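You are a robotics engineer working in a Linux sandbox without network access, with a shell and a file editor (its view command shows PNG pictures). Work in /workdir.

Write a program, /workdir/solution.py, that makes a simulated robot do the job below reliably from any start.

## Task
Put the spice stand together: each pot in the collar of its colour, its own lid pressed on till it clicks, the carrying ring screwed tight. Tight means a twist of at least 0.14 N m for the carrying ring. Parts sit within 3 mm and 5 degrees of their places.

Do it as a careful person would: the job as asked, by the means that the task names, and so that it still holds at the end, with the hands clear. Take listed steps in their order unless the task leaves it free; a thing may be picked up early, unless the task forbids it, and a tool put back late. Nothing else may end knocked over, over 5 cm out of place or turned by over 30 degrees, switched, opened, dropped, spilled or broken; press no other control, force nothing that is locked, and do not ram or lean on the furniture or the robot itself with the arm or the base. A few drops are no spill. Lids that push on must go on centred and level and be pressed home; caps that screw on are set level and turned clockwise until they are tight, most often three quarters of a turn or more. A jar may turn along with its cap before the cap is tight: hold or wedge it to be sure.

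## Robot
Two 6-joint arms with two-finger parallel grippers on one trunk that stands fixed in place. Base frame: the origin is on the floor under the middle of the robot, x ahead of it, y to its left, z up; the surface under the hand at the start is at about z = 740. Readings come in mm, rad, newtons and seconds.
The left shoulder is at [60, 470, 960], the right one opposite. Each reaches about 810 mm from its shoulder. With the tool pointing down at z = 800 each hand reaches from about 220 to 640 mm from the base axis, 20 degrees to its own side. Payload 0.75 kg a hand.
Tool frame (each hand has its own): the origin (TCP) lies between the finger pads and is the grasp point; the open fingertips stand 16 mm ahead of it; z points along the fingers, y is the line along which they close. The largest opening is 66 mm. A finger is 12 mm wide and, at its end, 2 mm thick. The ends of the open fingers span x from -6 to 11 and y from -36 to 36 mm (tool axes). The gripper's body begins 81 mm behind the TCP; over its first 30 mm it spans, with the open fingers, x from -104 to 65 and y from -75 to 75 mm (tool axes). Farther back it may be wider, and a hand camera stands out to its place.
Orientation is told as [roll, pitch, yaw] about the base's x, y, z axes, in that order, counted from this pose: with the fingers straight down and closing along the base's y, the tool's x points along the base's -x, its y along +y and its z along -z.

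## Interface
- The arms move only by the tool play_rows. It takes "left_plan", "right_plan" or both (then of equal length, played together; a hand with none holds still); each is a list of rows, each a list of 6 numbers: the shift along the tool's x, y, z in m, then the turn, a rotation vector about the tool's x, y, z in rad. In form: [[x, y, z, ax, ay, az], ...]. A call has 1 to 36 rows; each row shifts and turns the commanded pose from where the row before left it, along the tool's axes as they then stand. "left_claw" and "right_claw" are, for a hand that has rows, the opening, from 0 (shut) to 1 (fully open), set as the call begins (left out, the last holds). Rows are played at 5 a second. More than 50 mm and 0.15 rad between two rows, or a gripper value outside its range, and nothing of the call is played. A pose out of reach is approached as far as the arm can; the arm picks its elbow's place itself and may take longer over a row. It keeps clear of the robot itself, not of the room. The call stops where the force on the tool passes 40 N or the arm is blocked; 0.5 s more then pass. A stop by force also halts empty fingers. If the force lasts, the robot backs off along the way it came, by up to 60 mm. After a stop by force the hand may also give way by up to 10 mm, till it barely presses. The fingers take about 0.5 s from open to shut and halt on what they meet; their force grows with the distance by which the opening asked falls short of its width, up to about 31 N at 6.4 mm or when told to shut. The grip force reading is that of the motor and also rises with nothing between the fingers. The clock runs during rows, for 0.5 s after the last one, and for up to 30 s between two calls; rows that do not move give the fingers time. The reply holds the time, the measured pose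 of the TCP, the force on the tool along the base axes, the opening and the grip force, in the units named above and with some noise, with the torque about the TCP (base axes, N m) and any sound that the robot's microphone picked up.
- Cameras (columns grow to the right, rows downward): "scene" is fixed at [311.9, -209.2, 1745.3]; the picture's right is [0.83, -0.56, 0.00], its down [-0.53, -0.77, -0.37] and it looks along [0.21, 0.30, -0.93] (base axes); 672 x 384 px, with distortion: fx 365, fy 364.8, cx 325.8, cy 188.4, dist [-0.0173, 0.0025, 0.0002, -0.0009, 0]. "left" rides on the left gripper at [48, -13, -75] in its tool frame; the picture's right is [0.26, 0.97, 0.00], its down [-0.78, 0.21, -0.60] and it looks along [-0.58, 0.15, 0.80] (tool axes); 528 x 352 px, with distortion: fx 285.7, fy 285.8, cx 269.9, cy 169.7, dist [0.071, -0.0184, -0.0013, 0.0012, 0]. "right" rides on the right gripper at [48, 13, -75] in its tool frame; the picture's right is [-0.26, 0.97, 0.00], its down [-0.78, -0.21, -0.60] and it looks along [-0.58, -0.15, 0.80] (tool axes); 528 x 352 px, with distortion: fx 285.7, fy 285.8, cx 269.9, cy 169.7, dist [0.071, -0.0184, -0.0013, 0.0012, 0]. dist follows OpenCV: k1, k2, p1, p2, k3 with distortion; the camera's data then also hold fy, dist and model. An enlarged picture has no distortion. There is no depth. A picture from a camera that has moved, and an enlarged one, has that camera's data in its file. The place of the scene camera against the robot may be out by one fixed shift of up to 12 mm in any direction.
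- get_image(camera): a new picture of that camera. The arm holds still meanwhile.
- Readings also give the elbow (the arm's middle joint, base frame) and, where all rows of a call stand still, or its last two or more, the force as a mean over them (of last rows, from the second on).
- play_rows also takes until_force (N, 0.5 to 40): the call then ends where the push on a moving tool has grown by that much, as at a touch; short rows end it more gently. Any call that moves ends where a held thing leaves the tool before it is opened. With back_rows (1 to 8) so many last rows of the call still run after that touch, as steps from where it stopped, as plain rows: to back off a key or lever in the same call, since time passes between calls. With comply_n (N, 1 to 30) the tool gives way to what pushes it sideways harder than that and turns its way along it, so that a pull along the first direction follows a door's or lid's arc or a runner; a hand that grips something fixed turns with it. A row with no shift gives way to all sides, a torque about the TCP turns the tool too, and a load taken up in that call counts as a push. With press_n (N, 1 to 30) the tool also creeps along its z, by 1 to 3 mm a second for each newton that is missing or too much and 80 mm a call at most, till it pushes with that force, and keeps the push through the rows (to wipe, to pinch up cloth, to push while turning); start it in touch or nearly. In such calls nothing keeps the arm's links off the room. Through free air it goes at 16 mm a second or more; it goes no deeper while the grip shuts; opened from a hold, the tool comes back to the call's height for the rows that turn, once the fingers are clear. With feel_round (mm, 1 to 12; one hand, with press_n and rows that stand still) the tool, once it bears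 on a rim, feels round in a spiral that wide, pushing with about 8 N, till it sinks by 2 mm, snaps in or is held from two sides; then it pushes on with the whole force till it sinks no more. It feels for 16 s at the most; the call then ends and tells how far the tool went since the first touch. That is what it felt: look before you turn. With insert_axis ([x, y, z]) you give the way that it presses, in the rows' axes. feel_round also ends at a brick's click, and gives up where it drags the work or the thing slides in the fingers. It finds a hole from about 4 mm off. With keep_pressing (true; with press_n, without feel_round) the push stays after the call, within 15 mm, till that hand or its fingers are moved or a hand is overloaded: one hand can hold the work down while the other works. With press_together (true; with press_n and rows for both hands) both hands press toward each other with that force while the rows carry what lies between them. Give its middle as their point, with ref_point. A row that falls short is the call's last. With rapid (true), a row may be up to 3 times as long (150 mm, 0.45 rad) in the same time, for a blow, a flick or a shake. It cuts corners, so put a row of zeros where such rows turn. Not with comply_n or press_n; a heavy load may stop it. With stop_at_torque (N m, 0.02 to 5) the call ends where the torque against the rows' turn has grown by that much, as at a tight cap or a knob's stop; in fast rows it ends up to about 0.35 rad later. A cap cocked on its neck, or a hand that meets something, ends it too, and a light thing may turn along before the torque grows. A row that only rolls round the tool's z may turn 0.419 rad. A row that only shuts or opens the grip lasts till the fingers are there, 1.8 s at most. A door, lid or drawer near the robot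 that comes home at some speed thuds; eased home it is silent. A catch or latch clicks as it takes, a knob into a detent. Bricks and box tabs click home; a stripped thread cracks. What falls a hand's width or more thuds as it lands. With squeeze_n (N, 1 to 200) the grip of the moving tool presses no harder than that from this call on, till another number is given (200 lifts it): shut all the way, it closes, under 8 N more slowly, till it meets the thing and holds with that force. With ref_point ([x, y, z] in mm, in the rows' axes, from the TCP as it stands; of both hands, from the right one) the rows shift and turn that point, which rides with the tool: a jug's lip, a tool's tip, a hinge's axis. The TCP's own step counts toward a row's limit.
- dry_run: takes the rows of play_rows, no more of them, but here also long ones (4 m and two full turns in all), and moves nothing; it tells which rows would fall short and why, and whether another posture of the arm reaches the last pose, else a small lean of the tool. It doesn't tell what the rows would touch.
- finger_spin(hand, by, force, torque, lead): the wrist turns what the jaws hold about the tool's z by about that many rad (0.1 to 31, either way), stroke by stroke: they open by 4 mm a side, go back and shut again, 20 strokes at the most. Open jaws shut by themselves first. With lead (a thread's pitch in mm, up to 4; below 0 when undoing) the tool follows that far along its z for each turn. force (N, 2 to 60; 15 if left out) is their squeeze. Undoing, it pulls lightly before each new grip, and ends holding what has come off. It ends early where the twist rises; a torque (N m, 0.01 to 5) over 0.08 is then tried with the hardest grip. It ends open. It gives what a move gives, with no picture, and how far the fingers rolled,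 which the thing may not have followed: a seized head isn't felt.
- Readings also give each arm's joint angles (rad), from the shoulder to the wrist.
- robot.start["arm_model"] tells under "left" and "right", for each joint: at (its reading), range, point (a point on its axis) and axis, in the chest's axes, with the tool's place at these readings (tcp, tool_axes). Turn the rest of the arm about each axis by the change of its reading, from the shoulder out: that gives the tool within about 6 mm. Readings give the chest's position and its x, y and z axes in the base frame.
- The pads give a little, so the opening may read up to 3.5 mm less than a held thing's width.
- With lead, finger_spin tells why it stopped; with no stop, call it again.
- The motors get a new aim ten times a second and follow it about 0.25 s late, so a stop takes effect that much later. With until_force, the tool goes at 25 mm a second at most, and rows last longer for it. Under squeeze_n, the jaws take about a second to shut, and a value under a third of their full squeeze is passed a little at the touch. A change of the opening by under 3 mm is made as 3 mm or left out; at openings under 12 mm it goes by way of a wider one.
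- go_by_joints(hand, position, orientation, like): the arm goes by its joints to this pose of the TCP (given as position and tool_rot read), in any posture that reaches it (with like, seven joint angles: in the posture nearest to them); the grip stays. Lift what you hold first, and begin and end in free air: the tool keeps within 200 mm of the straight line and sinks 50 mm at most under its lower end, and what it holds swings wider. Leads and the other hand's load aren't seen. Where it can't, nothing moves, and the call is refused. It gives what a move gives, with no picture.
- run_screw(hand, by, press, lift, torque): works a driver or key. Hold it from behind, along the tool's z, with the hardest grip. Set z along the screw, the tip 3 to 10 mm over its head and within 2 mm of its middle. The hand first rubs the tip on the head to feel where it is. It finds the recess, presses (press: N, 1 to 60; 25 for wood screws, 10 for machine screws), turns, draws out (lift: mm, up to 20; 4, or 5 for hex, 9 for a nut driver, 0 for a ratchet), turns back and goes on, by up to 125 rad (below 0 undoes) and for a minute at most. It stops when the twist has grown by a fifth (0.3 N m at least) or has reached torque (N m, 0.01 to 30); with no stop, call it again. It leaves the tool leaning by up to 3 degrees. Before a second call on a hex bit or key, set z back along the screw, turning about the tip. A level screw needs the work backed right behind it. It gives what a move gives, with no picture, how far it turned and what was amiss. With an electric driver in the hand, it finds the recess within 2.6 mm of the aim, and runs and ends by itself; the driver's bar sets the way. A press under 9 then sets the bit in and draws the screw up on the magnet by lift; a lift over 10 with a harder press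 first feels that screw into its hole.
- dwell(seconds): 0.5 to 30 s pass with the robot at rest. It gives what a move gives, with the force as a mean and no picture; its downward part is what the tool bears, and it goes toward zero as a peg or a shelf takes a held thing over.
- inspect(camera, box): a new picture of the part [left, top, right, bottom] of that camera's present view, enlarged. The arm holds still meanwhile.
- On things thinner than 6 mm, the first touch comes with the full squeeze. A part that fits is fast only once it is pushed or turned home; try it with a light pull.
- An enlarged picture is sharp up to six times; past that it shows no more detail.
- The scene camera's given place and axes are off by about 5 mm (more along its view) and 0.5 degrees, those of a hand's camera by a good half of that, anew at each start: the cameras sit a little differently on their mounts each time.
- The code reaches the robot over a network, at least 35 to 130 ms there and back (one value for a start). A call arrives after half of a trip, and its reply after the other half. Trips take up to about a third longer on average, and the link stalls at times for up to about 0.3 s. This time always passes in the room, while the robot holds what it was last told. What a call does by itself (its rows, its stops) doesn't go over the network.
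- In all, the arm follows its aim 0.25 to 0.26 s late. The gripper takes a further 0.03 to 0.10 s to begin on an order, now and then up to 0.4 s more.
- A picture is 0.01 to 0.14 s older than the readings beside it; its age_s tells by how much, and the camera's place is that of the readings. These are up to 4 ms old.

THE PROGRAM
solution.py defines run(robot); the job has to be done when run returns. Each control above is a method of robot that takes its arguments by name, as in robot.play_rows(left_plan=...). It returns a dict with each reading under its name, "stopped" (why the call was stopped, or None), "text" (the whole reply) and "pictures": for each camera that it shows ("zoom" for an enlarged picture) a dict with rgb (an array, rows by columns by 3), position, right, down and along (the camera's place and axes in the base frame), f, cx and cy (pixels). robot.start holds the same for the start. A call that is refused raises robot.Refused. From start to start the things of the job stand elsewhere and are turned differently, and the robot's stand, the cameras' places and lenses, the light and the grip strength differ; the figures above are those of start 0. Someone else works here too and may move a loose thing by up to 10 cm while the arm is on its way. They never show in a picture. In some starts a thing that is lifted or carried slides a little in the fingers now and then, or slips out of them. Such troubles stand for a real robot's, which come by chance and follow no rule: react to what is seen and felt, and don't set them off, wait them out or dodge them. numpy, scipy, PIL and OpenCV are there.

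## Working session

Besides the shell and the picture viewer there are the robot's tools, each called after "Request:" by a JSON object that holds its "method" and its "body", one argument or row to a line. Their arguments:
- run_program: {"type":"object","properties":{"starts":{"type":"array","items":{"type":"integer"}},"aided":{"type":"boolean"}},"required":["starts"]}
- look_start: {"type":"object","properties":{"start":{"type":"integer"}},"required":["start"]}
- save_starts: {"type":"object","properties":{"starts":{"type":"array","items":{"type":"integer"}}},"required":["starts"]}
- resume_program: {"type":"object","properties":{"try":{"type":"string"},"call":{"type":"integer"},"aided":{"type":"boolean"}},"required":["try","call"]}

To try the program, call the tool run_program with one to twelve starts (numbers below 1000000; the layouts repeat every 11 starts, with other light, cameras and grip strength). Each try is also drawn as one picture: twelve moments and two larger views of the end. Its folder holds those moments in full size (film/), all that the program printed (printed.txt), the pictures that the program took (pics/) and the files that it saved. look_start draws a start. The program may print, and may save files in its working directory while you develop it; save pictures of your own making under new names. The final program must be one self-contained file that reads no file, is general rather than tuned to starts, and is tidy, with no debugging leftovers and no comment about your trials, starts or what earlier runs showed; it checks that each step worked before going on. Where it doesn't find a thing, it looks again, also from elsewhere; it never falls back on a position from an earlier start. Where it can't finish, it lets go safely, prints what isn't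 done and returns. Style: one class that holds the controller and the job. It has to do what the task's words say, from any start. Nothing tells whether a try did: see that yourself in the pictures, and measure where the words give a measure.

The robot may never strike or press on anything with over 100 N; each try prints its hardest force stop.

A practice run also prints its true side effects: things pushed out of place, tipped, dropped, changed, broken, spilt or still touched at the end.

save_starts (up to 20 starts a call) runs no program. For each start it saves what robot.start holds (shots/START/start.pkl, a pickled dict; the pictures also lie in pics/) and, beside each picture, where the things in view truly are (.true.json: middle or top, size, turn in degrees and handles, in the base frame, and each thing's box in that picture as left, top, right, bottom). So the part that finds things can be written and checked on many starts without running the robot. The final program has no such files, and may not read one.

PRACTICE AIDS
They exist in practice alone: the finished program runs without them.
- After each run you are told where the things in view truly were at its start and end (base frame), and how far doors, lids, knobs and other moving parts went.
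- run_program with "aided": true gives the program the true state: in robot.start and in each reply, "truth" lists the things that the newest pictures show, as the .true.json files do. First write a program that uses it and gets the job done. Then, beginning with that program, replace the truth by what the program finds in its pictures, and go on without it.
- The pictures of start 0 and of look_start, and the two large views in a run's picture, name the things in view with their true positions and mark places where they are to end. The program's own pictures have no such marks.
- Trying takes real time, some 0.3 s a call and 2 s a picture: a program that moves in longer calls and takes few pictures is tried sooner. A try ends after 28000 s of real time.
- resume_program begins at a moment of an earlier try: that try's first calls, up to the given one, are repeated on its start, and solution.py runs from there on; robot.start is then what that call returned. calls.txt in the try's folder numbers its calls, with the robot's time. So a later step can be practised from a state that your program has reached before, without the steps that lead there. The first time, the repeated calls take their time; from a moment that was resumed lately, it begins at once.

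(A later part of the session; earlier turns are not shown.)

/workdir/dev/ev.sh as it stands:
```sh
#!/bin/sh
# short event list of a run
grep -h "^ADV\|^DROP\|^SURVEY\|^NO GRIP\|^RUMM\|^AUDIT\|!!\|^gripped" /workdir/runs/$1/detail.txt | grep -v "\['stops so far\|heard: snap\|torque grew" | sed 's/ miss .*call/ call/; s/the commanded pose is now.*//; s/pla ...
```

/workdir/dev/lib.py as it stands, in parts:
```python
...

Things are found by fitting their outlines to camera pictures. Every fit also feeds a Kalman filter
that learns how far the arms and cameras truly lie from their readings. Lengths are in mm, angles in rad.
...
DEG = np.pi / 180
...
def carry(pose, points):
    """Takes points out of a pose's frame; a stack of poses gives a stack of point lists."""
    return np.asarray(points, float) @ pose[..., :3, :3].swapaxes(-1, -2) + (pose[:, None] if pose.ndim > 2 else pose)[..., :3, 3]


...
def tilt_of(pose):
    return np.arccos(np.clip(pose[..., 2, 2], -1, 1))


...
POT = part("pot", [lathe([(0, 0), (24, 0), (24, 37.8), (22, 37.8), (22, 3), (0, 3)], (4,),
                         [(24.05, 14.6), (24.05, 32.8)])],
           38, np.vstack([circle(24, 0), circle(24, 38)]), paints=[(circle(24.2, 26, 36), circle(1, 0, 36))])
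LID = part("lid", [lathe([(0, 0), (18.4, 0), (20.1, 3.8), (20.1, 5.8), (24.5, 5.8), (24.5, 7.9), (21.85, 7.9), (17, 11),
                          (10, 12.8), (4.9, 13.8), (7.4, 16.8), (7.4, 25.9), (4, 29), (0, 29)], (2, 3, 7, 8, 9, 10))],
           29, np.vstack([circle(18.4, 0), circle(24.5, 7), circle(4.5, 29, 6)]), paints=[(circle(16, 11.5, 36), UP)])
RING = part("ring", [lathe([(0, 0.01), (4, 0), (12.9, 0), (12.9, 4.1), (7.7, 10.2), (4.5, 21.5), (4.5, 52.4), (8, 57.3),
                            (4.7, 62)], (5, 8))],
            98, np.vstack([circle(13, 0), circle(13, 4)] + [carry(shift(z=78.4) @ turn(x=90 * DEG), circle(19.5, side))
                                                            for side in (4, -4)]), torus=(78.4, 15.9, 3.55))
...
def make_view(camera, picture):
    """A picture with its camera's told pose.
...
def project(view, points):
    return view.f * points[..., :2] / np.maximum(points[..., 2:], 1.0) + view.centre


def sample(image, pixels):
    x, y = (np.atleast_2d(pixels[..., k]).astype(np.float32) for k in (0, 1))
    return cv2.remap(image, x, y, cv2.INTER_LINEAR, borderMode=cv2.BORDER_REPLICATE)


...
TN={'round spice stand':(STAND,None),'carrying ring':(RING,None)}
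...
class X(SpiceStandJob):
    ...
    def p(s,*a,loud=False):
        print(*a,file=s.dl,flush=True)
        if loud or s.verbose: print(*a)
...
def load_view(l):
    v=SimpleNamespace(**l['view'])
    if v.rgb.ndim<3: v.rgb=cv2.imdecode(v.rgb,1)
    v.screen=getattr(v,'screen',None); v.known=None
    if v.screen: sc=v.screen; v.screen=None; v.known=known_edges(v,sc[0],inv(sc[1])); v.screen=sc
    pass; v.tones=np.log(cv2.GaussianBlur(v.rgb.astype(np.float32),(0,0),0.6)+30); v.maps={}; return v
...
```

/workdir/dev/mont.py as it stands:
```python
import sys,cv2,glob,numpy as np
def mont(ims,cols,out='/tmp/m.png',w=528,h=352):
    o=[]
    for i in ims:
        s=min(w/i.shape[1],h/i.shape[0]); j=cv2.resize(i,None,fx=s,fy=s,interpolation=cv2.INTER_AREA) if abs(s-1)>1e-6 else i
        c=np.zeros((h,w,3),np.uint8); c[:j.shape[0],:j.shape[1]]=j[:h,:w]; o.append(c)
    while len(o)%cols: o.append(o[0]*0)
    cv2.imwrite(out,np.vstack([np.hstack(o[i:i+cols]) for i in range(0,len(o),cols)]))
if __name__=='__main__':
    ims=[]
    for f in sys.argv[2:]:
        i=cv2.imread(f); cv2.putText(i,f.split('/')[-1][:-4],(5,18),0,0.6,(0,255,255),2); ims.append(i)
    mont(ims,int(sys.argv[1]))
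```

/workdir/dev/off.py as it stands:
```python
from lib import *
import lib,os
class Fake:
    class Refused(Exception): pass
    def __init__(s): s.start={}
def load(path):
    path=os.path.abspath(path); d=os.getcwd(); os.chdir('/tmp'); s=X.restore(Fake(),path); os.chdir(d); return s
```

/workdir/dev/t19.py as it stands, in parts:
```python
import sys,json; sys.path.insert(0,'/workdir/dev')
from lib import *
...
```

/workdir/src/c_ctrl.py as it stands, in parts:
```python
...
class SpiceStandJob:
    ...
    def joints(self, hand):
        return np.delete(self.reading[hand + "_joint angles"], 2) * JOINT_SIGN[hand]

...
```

View /workdir/runs/050_start229/film.png

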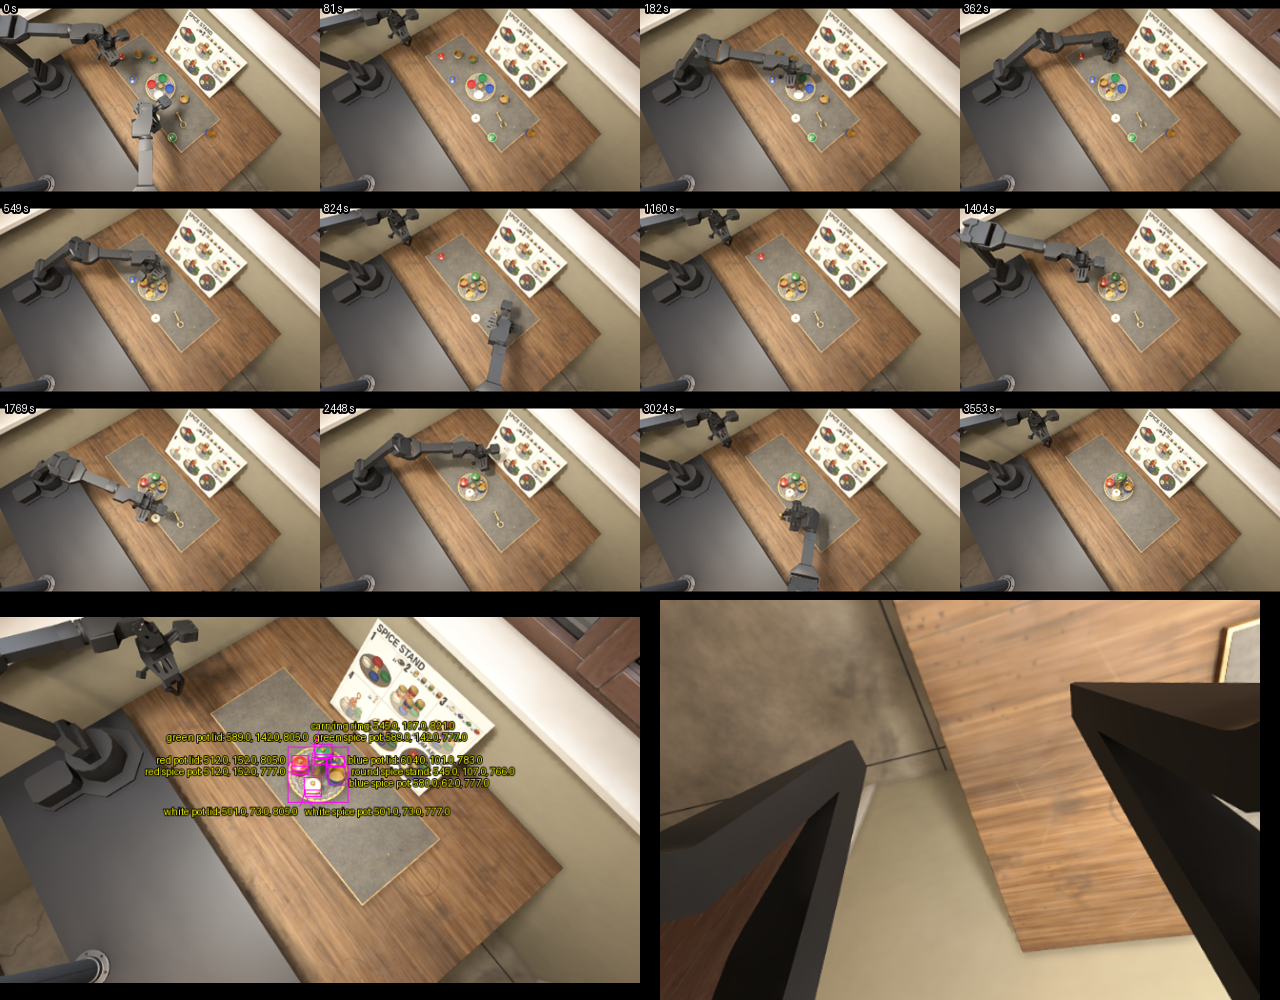

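```bash
cd /workdir && grep -n "visited" runs/050_start229/detail.txt | awk '{print $3,$4,$5,$6,$7}' | sort | uniq -c | sort -rn | head -20; cat > dev/t23.py <<'E'
import sys,pickle; sys.path.insert(0,'/workdir/dev')
from lib import *
from mont import mont
ims=[]
for k in range(11):
    st=pickle.load(open('/workdir/shots/%d/start.pkl'%k,'rb')); p=st['pictures']['scene']; v=make_view('scene',p)
    X_,Y_=np.meshgrid(np.arange(950,-150,-3.),np.arange(1000,-1000,-3.),indexing='ij')
    P=carry(inv(v.told),np.stack([X_,Y_,np.full_like(X_,740)],-1).reshape(-1,3)); n=P[:,:2]/P[:,2:]; r2=(n**2).sum(1,keepdims=True); d=p['dist']
    u=(n*(1+d[0]*r2+d[1]*r2**2)*v.f+v.centre).reshape(*X_.shape,2).astype(np.float32)
    im=cv2.remap(p['rgb'][:,:,::-1].copy(),u[...,0],u[...,1],cv2.INTER_LINEAR)
    for y in (700,600,470,0,-470,-600,-700): c=int((1000-y)/3); cv2.line(im,(c,0),(c,25),(0,255,255),1); cv2.line(im,(c,200),(c,215),(0,255,255),1); cv2.putText(im,str(y),(c-14,36),0,.35,(0,255,255),1)
    cv2.putText(im,str(k),(5,360),0,.8,(0,0,255),2); ims.append(im)
mont(ims,3,w=667,h=367)
E
python3 dev/t23.py
```

```text
      4 rounds 19 visited ['l+'] lost:
      2 rounds 19 visited ['l-', 'l-',
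      2 lid [532, 25, 791] False
      2 lid [188, 404, 754] False
      1 rounds 9 visited 9 lost:
      1 rounds 24 visited ['l-', 'l-',
      1 rounds 22 visited ['r+', 'l-',
      1 rounds 22 visited ['l-', 'l-',
      1 rounds 21 visited ['l+', 'l+']
      1 rounds 18 visited ['l-', 'l+']
      1 rounds 17 visited ['r+', 'l+']
      1 ring [526, -132, 751] True
      1 ring [514, -123, 763] True
      1 ring [342, 1, 792] True
      1 pot [624, 279, 765] True
      1 pot [613, -46, 770] True
      1 pot [610, -285, 764] True
      1 pot [569, 358, 772] True
      1 lid [739, 223, 757] False
      1 lid [739, 193, 771] False
```

View /tmp/m.png

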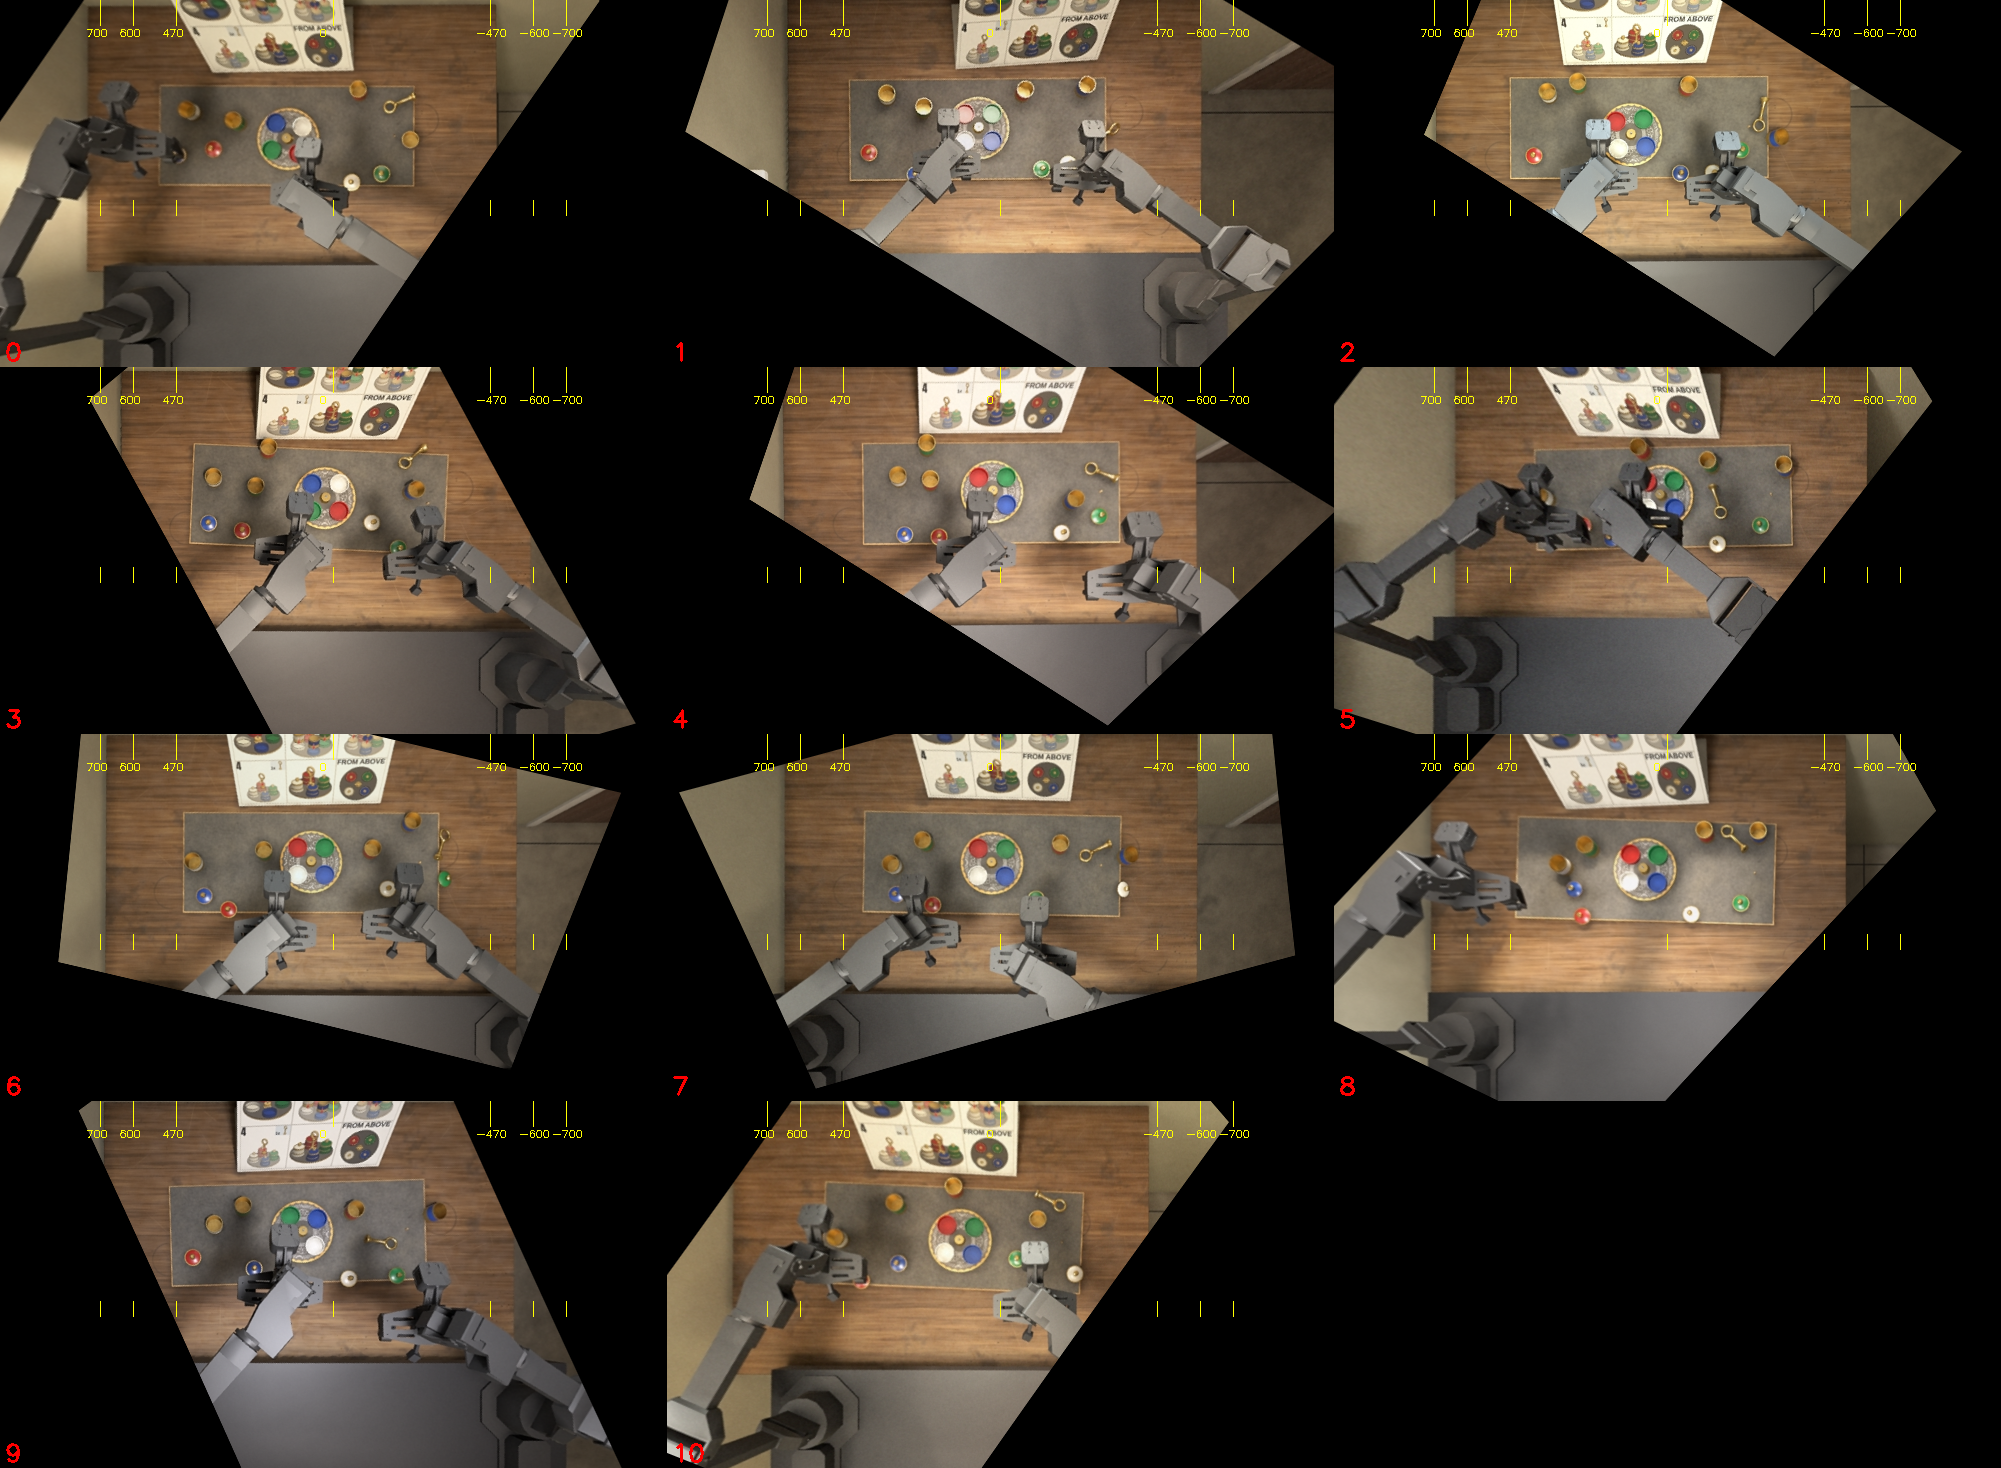

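```bash
cd /workdir && dev/ev.sh 050_start224 | grep -n -i "white lid\|SURVEY" | head -30; grep -n "white lid\|visited lid" runs/050_start224/detail.txt | sed -n 1,45p | cut -c1-150; python3 - <<'E'
import re,glob,numpy as np
out=[]
for f in sorted(glob.glob('/workdir/runs/03[6-9]_*/joints.txt')+glob.glob('/workdir/runs/04[0-6]_*/joints.txt')+glob.glob('/workdir/runs/050_*/joints.txt')):
    for l in open(f):
        m=re.match(r'(\d+) ([\d.]+) (\w) (\S*) aim \[(.*?)\] q \[(.*?)\] p \[(.*?)\]',l)
        if m:
            s=1 if m.group(3)=='l' else -1; q=np.array(m.group(5).split(),float); p=np.array(m.group(7).split(),float)
            if q[0]*s>0.25 or q[0]*s<-1.5 or abs(p[1])>540: out.append((f.split('/')[-2],m.group(1),m.group(3),m.group(4)[:20],round(q[0]*s,2),p.round().tolist()))
print(len(out))
for o in out[:25]: print(o)
E
```

```text
1:SURVEY #57 rounds 1 visited 9 lost: []
10:SURVEY #183 rounds 2 visited ['p+'] lost: []
16:SURVEY #254 rounds 2 visited ['p+'] lost: []
21:SURVEY #287 rounds 2 visited ['p+'] lost: []
29:SURVEY #389 rounds 2 visited ['p+'] lost: []
34:SURVEY #432 rounds 2 visited ['p+'] lost: []
39:gripped white lid right KNOB at 0 cost 6.6 tilt 40 w 13.6 call 500
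40:DROP white lid #508 rel [-287.6   61.     3. ] tilt 133
41:ADV white lid FAILED  #490 734
42:SURVEY #528 rounds 1 visited ['l+'] lost: []
48:SURVEY #602 rounds 1 visited ['l+'] lost: []
49:NO GRIP white lid 602
50:ADV white lid FAILED  #602 862
52:SURVEY #685 rounds 19 visited ['l+'] lost: []
57:SURVEY #729 rounds 1 visited ['l+'] lost: []
58:NO GRIP white lid 729
59:ADV white lid FAILED  #729 1139
60:SURVEY #810 rounds 21 visited ['l-', 'l-', 'l+'] lost: []
63:NO GRIP white lid 857
64:ADV white lid FAILED  #845 1431
65:SURVEY #934 rounds 20 visited ['l-', 'l+'] lost: []
66:NO GRIP white lid 934
67:ADV white lid FAILED  #934 1634
68:SURVEY #1002 rounds 19 visited ['l+'] lost: []
69:NO GRIP white lid 1002
70:ADV white lid FAILED  #1002 1828
71:SURVEY #1100 rounds 24 visited ['l-', 'l-', 'l-', 'l-', 'l-', 'l-'] lost: ['white lid']
72:RUMMAGE white lid True [ 48.8 -76.7   5.1] 50 1106
73:NO GRIP white lid 1113
74:ADV white lid FAILED  #1106 2122
20:   visited lid [480, -297, 757] True
24:   visited lid [432, -184, 762] True
26:   visited lid [425, 176, 764] True
32:   visited lid [432, 276, 765] True
42:    white lid True [ 428.5 -183.4  764.1] tilt 0 [[ 5.  2. -6.]] [21.3]
90:    white lid True [ 430.  -182.   764.4] tilt 0 [[ 5.  2. -6.]] [21.3]
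127:    white lid True [ 430.  -181.8  764.4] tilt 0 [[ 5.  2. -6.]] [21.3]
153:    white lid True [ 430.1 -181.7  764.4] tilt 0 [[ 5.  2. -6.]] [21.3]
205:    white lid True [ 430.2 -181.6  764.4] tilt 0 [[ 5.  2. -6.]] [21.3]
235:    white lid True [ 430.2 -181.6  764.4] tilt 0 [[ 5.  2. -6.]] [21.3]
272:   t113 #493 r <locate white lid 0.87 e214 [ 0.  -0.1 -0.4] tilt 0.4
273:   t114 #496 r <grip white lid 0.85 e187 [ 0.   0.7 -1.1] tilt 0.3
274:gripped white lid right KNOB at 0 cost 6.6 tilt 40 w 13.6 miss [-0.9  0.7 -0.9] [-0.1  0.1  0.3] F [-2.1 -3.   4.3] call 500
275:   t115 #502 r _held<check_hold white lid 0.87 e103 [-0.4  0.6 -0.8] tilt 0.3
276:DROP white lid #508 rel [-287.6   61.     3. ] tilt 133
277:ADV white lid FAILED  #490 734
281:   t117 #528 l <locate white lid 0.47 e44 [-0.6 -0.9 -7.7] tilt 134.2
282:   visited lid [198, 159, 760] True
285:    white lid True [196.9 158.3 753.5] tilt 134 [[0. 0. 0.]] [0.]
320:   visited lid [538, -2, 760] True
323:    white lid True [197.  157.9 753.4] tilt 134 [[0. 0. 0.]] [0.]
326:NO GRIP white lid 602
327:ADV white lid FAILED  #602 862
362:   t142 #683 l <locate white lid 0.43 e24 [-1.5 -1.  -6. ] tilt 135.6
363:   t143 #685 l <locate white lid 0.47 e43 [-0.8 -1.  -6.6] tilt 134.3
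364:   visited lid [198, 159, 760] True
367:    white lid True [196.8 158.1 754.2] tilt 134 [[0. 0. 0.]] [0.]
396:   visited lid [517, -16, 759] True
399:    white lid True [197.2 157.6 754.2] tilt 134 [[0. 0. 0.]] [0.]
402:NO GRIP white lid 729
403:ADV white lid FAILED  #729 1139
424:   t159 #798 l <locate white lid 0.00 e0 [-12.8  31.4 -23.4] tilt 22.6
425:   t160 #800 l <locate white lid 0.32 e6 [-20.  -10.9  -7.4] tilt 13.6
426:   t161 #802 l <locate white lid 0.44 e11 [-19.   17.3  -9.7] tilt 115.6
427:   visited lid [573, 103, 777] False
428:   t162 #804 l <locate white lid 0.33 e9 [ -3.9 -19.7   1.1] tilt 4.4
429:   t163 #806 l <locate white lid 0.32 e8 [-10.3 -20.    3.5] tilt 15.5
430:   t164 #808 l <locate white lid 0.35 e19 [ -3.5 -19.6  -5.1] tilt 19.0
431:   visited lid [482, 191, 777] False
432:   t165 #810 l <locate white lid 0.46 e17 [-2.3  7.  26.2] tilt 63.4
433:   visited lid [383, 37, 792] True
436:    white lid True [381.3  42.2 815.5] tilt 96 [[0. 0. 0.]] [0.]
459:   t175 #848 l <locate white lid 0.53 e17 [-1.5 -4.1 17.5] tilt 66.6
460:   t176 #851 l <grip white lid 0.08 e-74 [8.5 3.1 5.7] tilt 40.2
461:NO GRIP white lid 857
5
('037_start19', '2', 'r', 'anchor<work', np.float64(0.66), [347.0, -692.0, 1015.0])
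('038_start118', '2', 'r', 'anchor<work', np.float64(0.66), [348.0, -692.0, 1036.0])
('050_start225', '2', 'r', 'anchor<work', np.float64(0.8), [311.0, -732.0, 1021.0])
('050_start228', '2', 'r', 'anchor<work', np.float64(0.66), [428.0, -754.0, 1011.0])
('050_start229', '1210', 'l', 'travel<face<<genexpr', np.float64(2.03), [258.0, 586.0, 960.0])
```

```bash
cd /workdir/runs && python3 ../dev/mont.py 3 050_start224/t117.jpg 050_start224/t142.jpg 050_start224/t143.jpg $(grep -o "t[0-9]* #[0-9]* l <locate blue lid 0.[5-9]" 050_start229/detail.txt | sed -n '3p;5p;8p' | awk '{printf "050_start229/t%03d.jpg ", substr($1,2)}'); grep "l <locate blue lid 0.[5-9]" 050_start229/detail.txt | head -12; ls 050_start224/chart*.jpg | tr '\n' ' '
```

```text
   t85 #358 l <locate blue lid 0.81 e192 [-0.9  0.6 -0.1] tilt 0.2
   t89 #448 l <locate blue lid 0.68 e92 [ 1.2 -0.7 -0.8] tilt 65.4
   t108 #545 l <locate blue lid 0.62 e81 [ 0.  -0.5  0.7] tilt 65.7
   t131 #747 l <locate blue lid 0.68 e62 [-0.1  0.1  0.3] tilt 0.2
   t142 #828 l <locate blue lid 0.51 e29 [  0.5 -29.3   3.1] tilt 139.3
   t176 #992 l <locate blue lid 0.67 e86 [59.2 -8.4 -9. ] tilt 64.9
   t179 #1065 l <locate blue lid 0.55 e46 [ 12.1 -45.4  -9.4] tilt 141.7
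   t187 #1143 l <locate blue lid 0.50 e25 [ 56.  -10.8 -17. ] tilt 137.2
   t188 #1145 l <locate blue lid 0.51 e34 [  7.6 -30.5  -6.4] tilt 139.1
   t192 #1216 l <locate blue lid 0.65 e85 [ 48.8 -12.1 -21.1] tilt 64.7
   t195 #1289 l <locate blue lid 0.57 e39 [ 19.6 -58.2 -15.5] tilt 141.1
   t201 #1363 l <locate blue lid 0.54 e32 [-17.8 -25.1 -19.1] tilt 129.6
050_start224/chart008.jpg 050_start224/chart038.jpg 050_start224/chart1016.jpg 050_start224/chart1029.jpg 050_start224/chart1034.jpg 050_start224/chart1039.jpg 050_start224/chart1044.jpg 050_start224/chart1050.jpg 050_start224/chart1055.jpg 050_start224/chart1061.jpg 050_start224/chart1067.jpg 050_start224/chart1127.jpg 050_start224/chart1140.jpg 050_start224/chart1146.jpg 050_start224/chart1151.jpg 050_start224/chart1156.jpg 050_start224/chart1162.jpg 050_start224/chart1167.jpg 050_start224/chart1173.jpg 050_start224/chart1179.jpg 050_start224/chart1206.jpg 050_start224/chart1219.jpg 050_start224/chart1225.jpg 050_start224/chart1230.jpg 050_start224/chart1235.jpg 050_start224/chart1241.jpg 050_start224/chart1246.jpg 050_start224/chart1252.jpg 050_start224/chart1258.jpg 050_start224/chart1324.jpg 050_start224/chart1340.jpg 050_start224/chart1347.jpg 050_start224/chart1352.jpg 050_start224/chart1358.jpg 050_start224/chart1363.jpg 050_start224/chart1369.jpg 050_start224/chart1375.jpg 050_start224/chart180.jpg 050_start224/chart252.jpg 050_start224/chart285.jpg 050_start224/chart387.jpg 050_start224/chart430.jpg 050_start224/chart525.jpg 050_start224/chart599.jpg 050_start224/chart628.jpg 050_start224/chart641.jpg 050_start224/chart647.jpg 050_start224/chart652.jpg 050_start224/chart657.jpg 050_start224/chart663.jpg 050_start224/chart668.jpg 050_start224/chart674.jpg 050_start224/chart680.jpg 050_start224/chart726.jpg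 050_start224/chart743.jpg 050_start224/chart756.jpg 050_start224/chart762.jpg 050_start224/chart767.jpg 050_start224/chart772.jpg 050_start224/chart778.jpg 050_start224/chart783.jpg 050_start224/chart789.jpg 050_start224/chart795.jpg 050_start224/chart871.jpg 050_start224/chart884.jpg 050_start224/chart891.jpg 050_start224/chart896.jpg 050_start224/chart901.jpg 050_start224/chart907.jpg 050_start224/chart912.jpg 050_start224/chart918.jpg 050_start224/chart924.jpg 050_start224/chart948.jpg 050_start224/chart961.jpg 050_start224/chart965.jpg 050_start224/chart971.jpg 050_start224/chart976.jpg 050_start224/chart982.jpg 050_start224/chart987.jpg 050_start224/chart993.jpg 050_start224/chart999.jpg 
```

View /tmp/m.png

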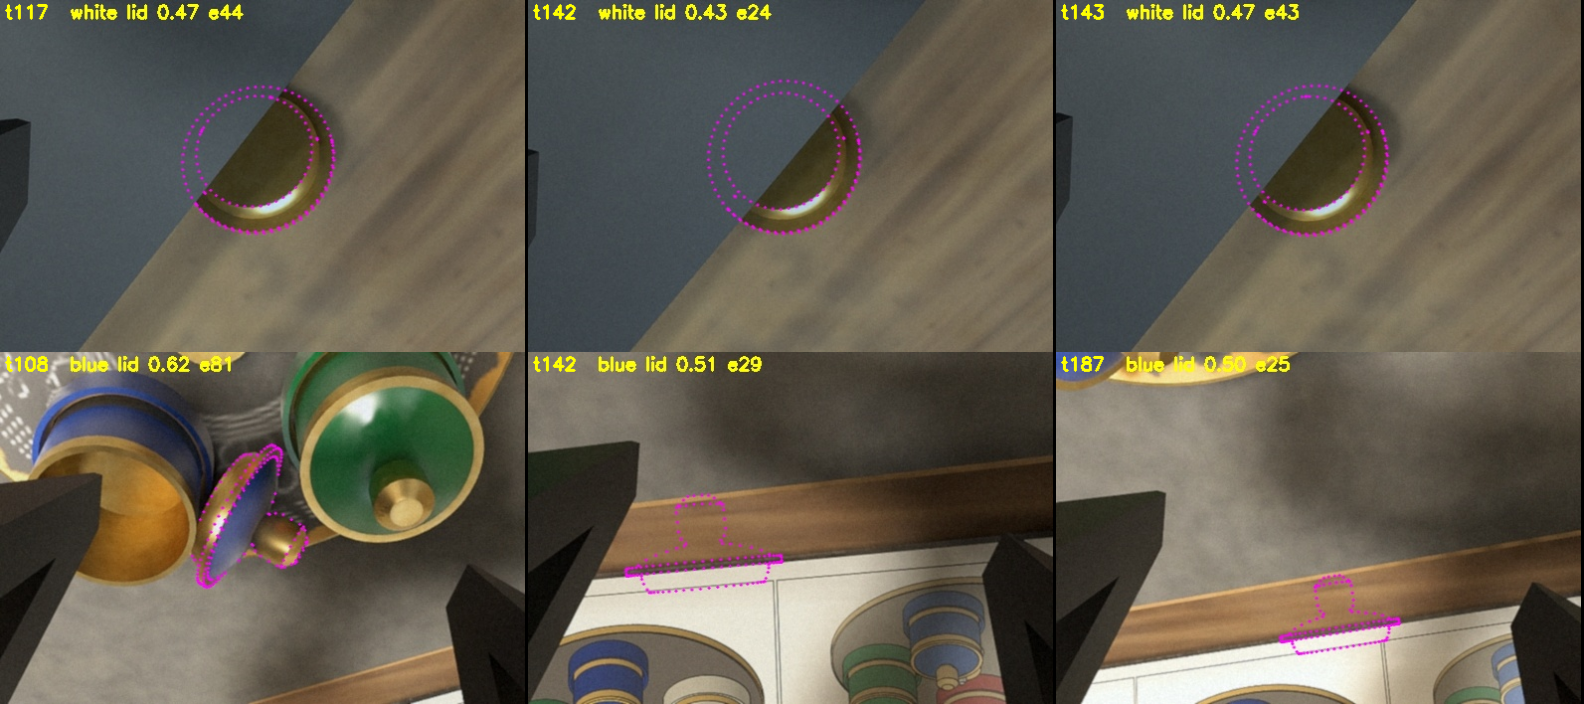

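```bash
cd /workdir/dev && cat > t24.py <<'E'
from off import *
import glob
def edge_x(v,cam,ys,z=740):
    xs=np.arange(60,330,.5); out=[]
    for y in ys:
        P=carry(inv(cam),np.column_stack([xs,np.full_like(xs,y),np.full_like(xs,z)])); u=project(v,P)
        if getattr(v,'dist',None) is not None:
            n=P[:,:2]/P[:,2:]; r2=(n**2).sum(1,keepdims=True); u=n*(1+v.dist[0]*r2+v.dist[1]*r2**2)*v.f+v.centre
        ok=(u>3).all(1)&(u<v.size-4).all(1)
        if ok.sum()<80: continue
        t=sample(v.tones,u)[0]; c=gaussian_filter1d(t[:,0]-t[:,2],3,order=1)*ok; c[~np.roll(ok,10)|~np.roll(ok,-10)]=0
        if c.max()>0.01: out.append(xs[c.argmax()])
    return out
rows=[]
for k in range(20):
    st=pickle.load(open('/workdir/shots/%d/start.pkl'%k,'rb')); p=st['pictures']['scene']; v=make_view('scene',p); v.dist=p['dist']
    e=edge_x(v,v.told,range(-200,201,20))
    if len(e)>5: rows.append((v.told[0,3],v.told[2,3],np.median(e)))
log=pickle.load(open('../runs/050_start224/log.pkl','rb'))
for i in (117,142,143):
    v=load_view(log[i]); e=edge_x(v,log[i]['cam'],[110,120,200,210,220]); rows.append((log[i]['cam'][0,3],log[i]['cam'][2,3],np.median(e))); print(e)
R=np.array(rows); print(R.T)
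sl=(R[:,0]-R[:,2])/(R[:,1]-740); A=np.column_stack([np.ones(len(R)),-sl]); x,h=np.linalg.lstsq(A,R[:,2],rcond=None)[0]; print('front',x,'top',740+h,(A@[x,h]-R[:,2]))
# true and false sightings
T=[]
for f in sorted(glob.glob('../runs/044_*/log.pkl')+glob.glob('../runs/050_*/log.pkl')):
    for i,l in enumerate(pickle.load(open(f,'rb'))):
        kind=l['name'].split()[-1]
        if l['who'].endswith('locate') and kind in('pot','lid','ring') and l['score']>=.45:
            sh={'pot':POT,'lid':LID,'ring':RING}[kind]; P=l['cam']@l['seen']; m=carry(P,sh.middle)
            d=min(norm(np.array(t['centre'])-m) for n,t in l['truth'].items() if n in TN and TN[n][0] is sh)
            T.append((f[8:20],i,kind,round(l['score'],2),round(l['ev']),round(d),round(tilt_of(P)/DEG)))
print(len(T)); print('FALSE',[t[2:] for t in T if t[5]>16]); print('WEAK TRUE',[t for t in T if t[5]<=16 and t[4]<62])
E
python3 t24.py
```

```text
[np.float64(188.0), np.float64(188.5), np.float64(189.0), np.float64(189.5)]
[np.float64(200.0), np.float64(200.0), np.float64(200.5), np.float64(200.5), np.float64(209.0)]
[np.float64(189.5), np.float64(189.5), np.float64(190.0), np.float64(190.0)]
[[ 311.9  130.5  304.5  301.3  248.4   45.   298.5  292.1  132.4  317.9  326.6  278.5  109.8  299.7  218.2  254.3  271.1  223.   296.2  224.6  144.5  123.3  143.5]
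 [1745.3 2080.3 1754.  1792.9 1710.4 1937.5 1797.  1766.4 1823.4 1762.  1744.7 1799.1 2096.2 1756.7 1767.3 1736.  1767.7 1928.9 1733.1 1863.1 1014.3 1014.4 1010.4]
 [ 182.2  191.   168.5  159.   179.   198.5  168.5  173.   177.5  167.   156.   171.5  192.   181.5  165.5  163.5  165.   173.5  299.   170.5  188.8  200.5  189.8]]
front 184.69331728565453 top 837.0917927886558 [ -10.1   -1.9    3.2   12.6   -1.3   -1.4    4.3    0.4   11.2    3.4   12.2    3.4   -1.4   -8.1   14.2   12.3    9.7    7.2 -114.     9.5   11.6   11.5   11.5]
814
FALSE [('lid', np.float64(0.56), 45, 280, 139), ('lid', np.float64(0.53), 38, 293, 139), ('ring', np.float64(0.46), 18, 122, 44), ('ring', np.float64(0.5), 19, 131, 44), ('pot', np.float64(0.62), 24, 94, 41), ('lid', np.float64(0.51), 58, 17, 130), ('ring', np.float64(0.46), 28, 227, 63), ('ring', np.float64(0.53), 37, 234, 53), ('ring', np.float64(0.56), 49, 231, 63), ('ring', np.float64(0.54), 26, 232, 58), ('ring', np.float64(0.47), 29, 232, 46), ('ring', np.float64(0.56), 29, 226, 23), ('lid', np.float64(0.46), 17, 78, 63), ('lid', np.float64(0.53), 17, 84, 67), ('lid', np.float64(0.55), 42, 202, 142), ('lid', np.float64(0.55), 43, 182, 143), ('lid', np.float64(0.45), 25, 70, 94), ('lid', np.float64(0.5), 31, 49, 111), ('lid', np.float64(0.74), 10, 65, 50), ('lid', np.float64(0.46), 19, 80, 66), ('lid', np.float64(0.48), 16, 78, 129), ('lid', np.float64(0.46), 26, 63, 67), ('lid', np.float64(0.45), 24, 66, 66), ('lid', np.float64(0.45), 23, 77, 113), ('lid', np.float64(0.45), 46, 216, 157), ('lid', np.float64(0.59), 43, 190, 139), ('lid', np.float64(0.49), 29, 192, 135), ('lid', np.float64(0.54), 44, 199, 139), ('lid', np.float64(0.53), 44, 164, 35), ('lid', np.float64(0.48), 31, 189, 39), ('lid', np.float64(0.52), 30, 79, 65), ('lid',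 np.float64(0.51), 29, 129, 139), ('lid', np.float64(0.49), 34, 165, 41), ('lid', np.float64(0.47), 29, 125, 136), ('lid', np.float64(0.55), 46, 141, 142), ('lid', np.float64(0.5), 25, 132, 137), ('lid', np.float64(0.51), 34, 140, 139), ('lid', np.float64(0.48), 28, 124, 135), ('lid', np.float64(0.57), 39, 151, 141), ('lid', np.float64(0.54), 32, 155, 130), ('lid', np.float64(0.46), 29, 132, 67)]
WEAK TRUE [('044_start140', 72, 'lid', np.float64(0.83), 38, 7, 0), ('044_start140', 73, 'lid', np.float64(0.87), 49, 7, 0), ('050_start224', 117, 'lid', np.float64(0.47), 44, 4, 134), ('050_start224', 143, 'lid', np.float64(0.47), 43, 5, 134), ('050_start224', 213, 'lid', np.float64(0.48), 47, 5, 134)]
```

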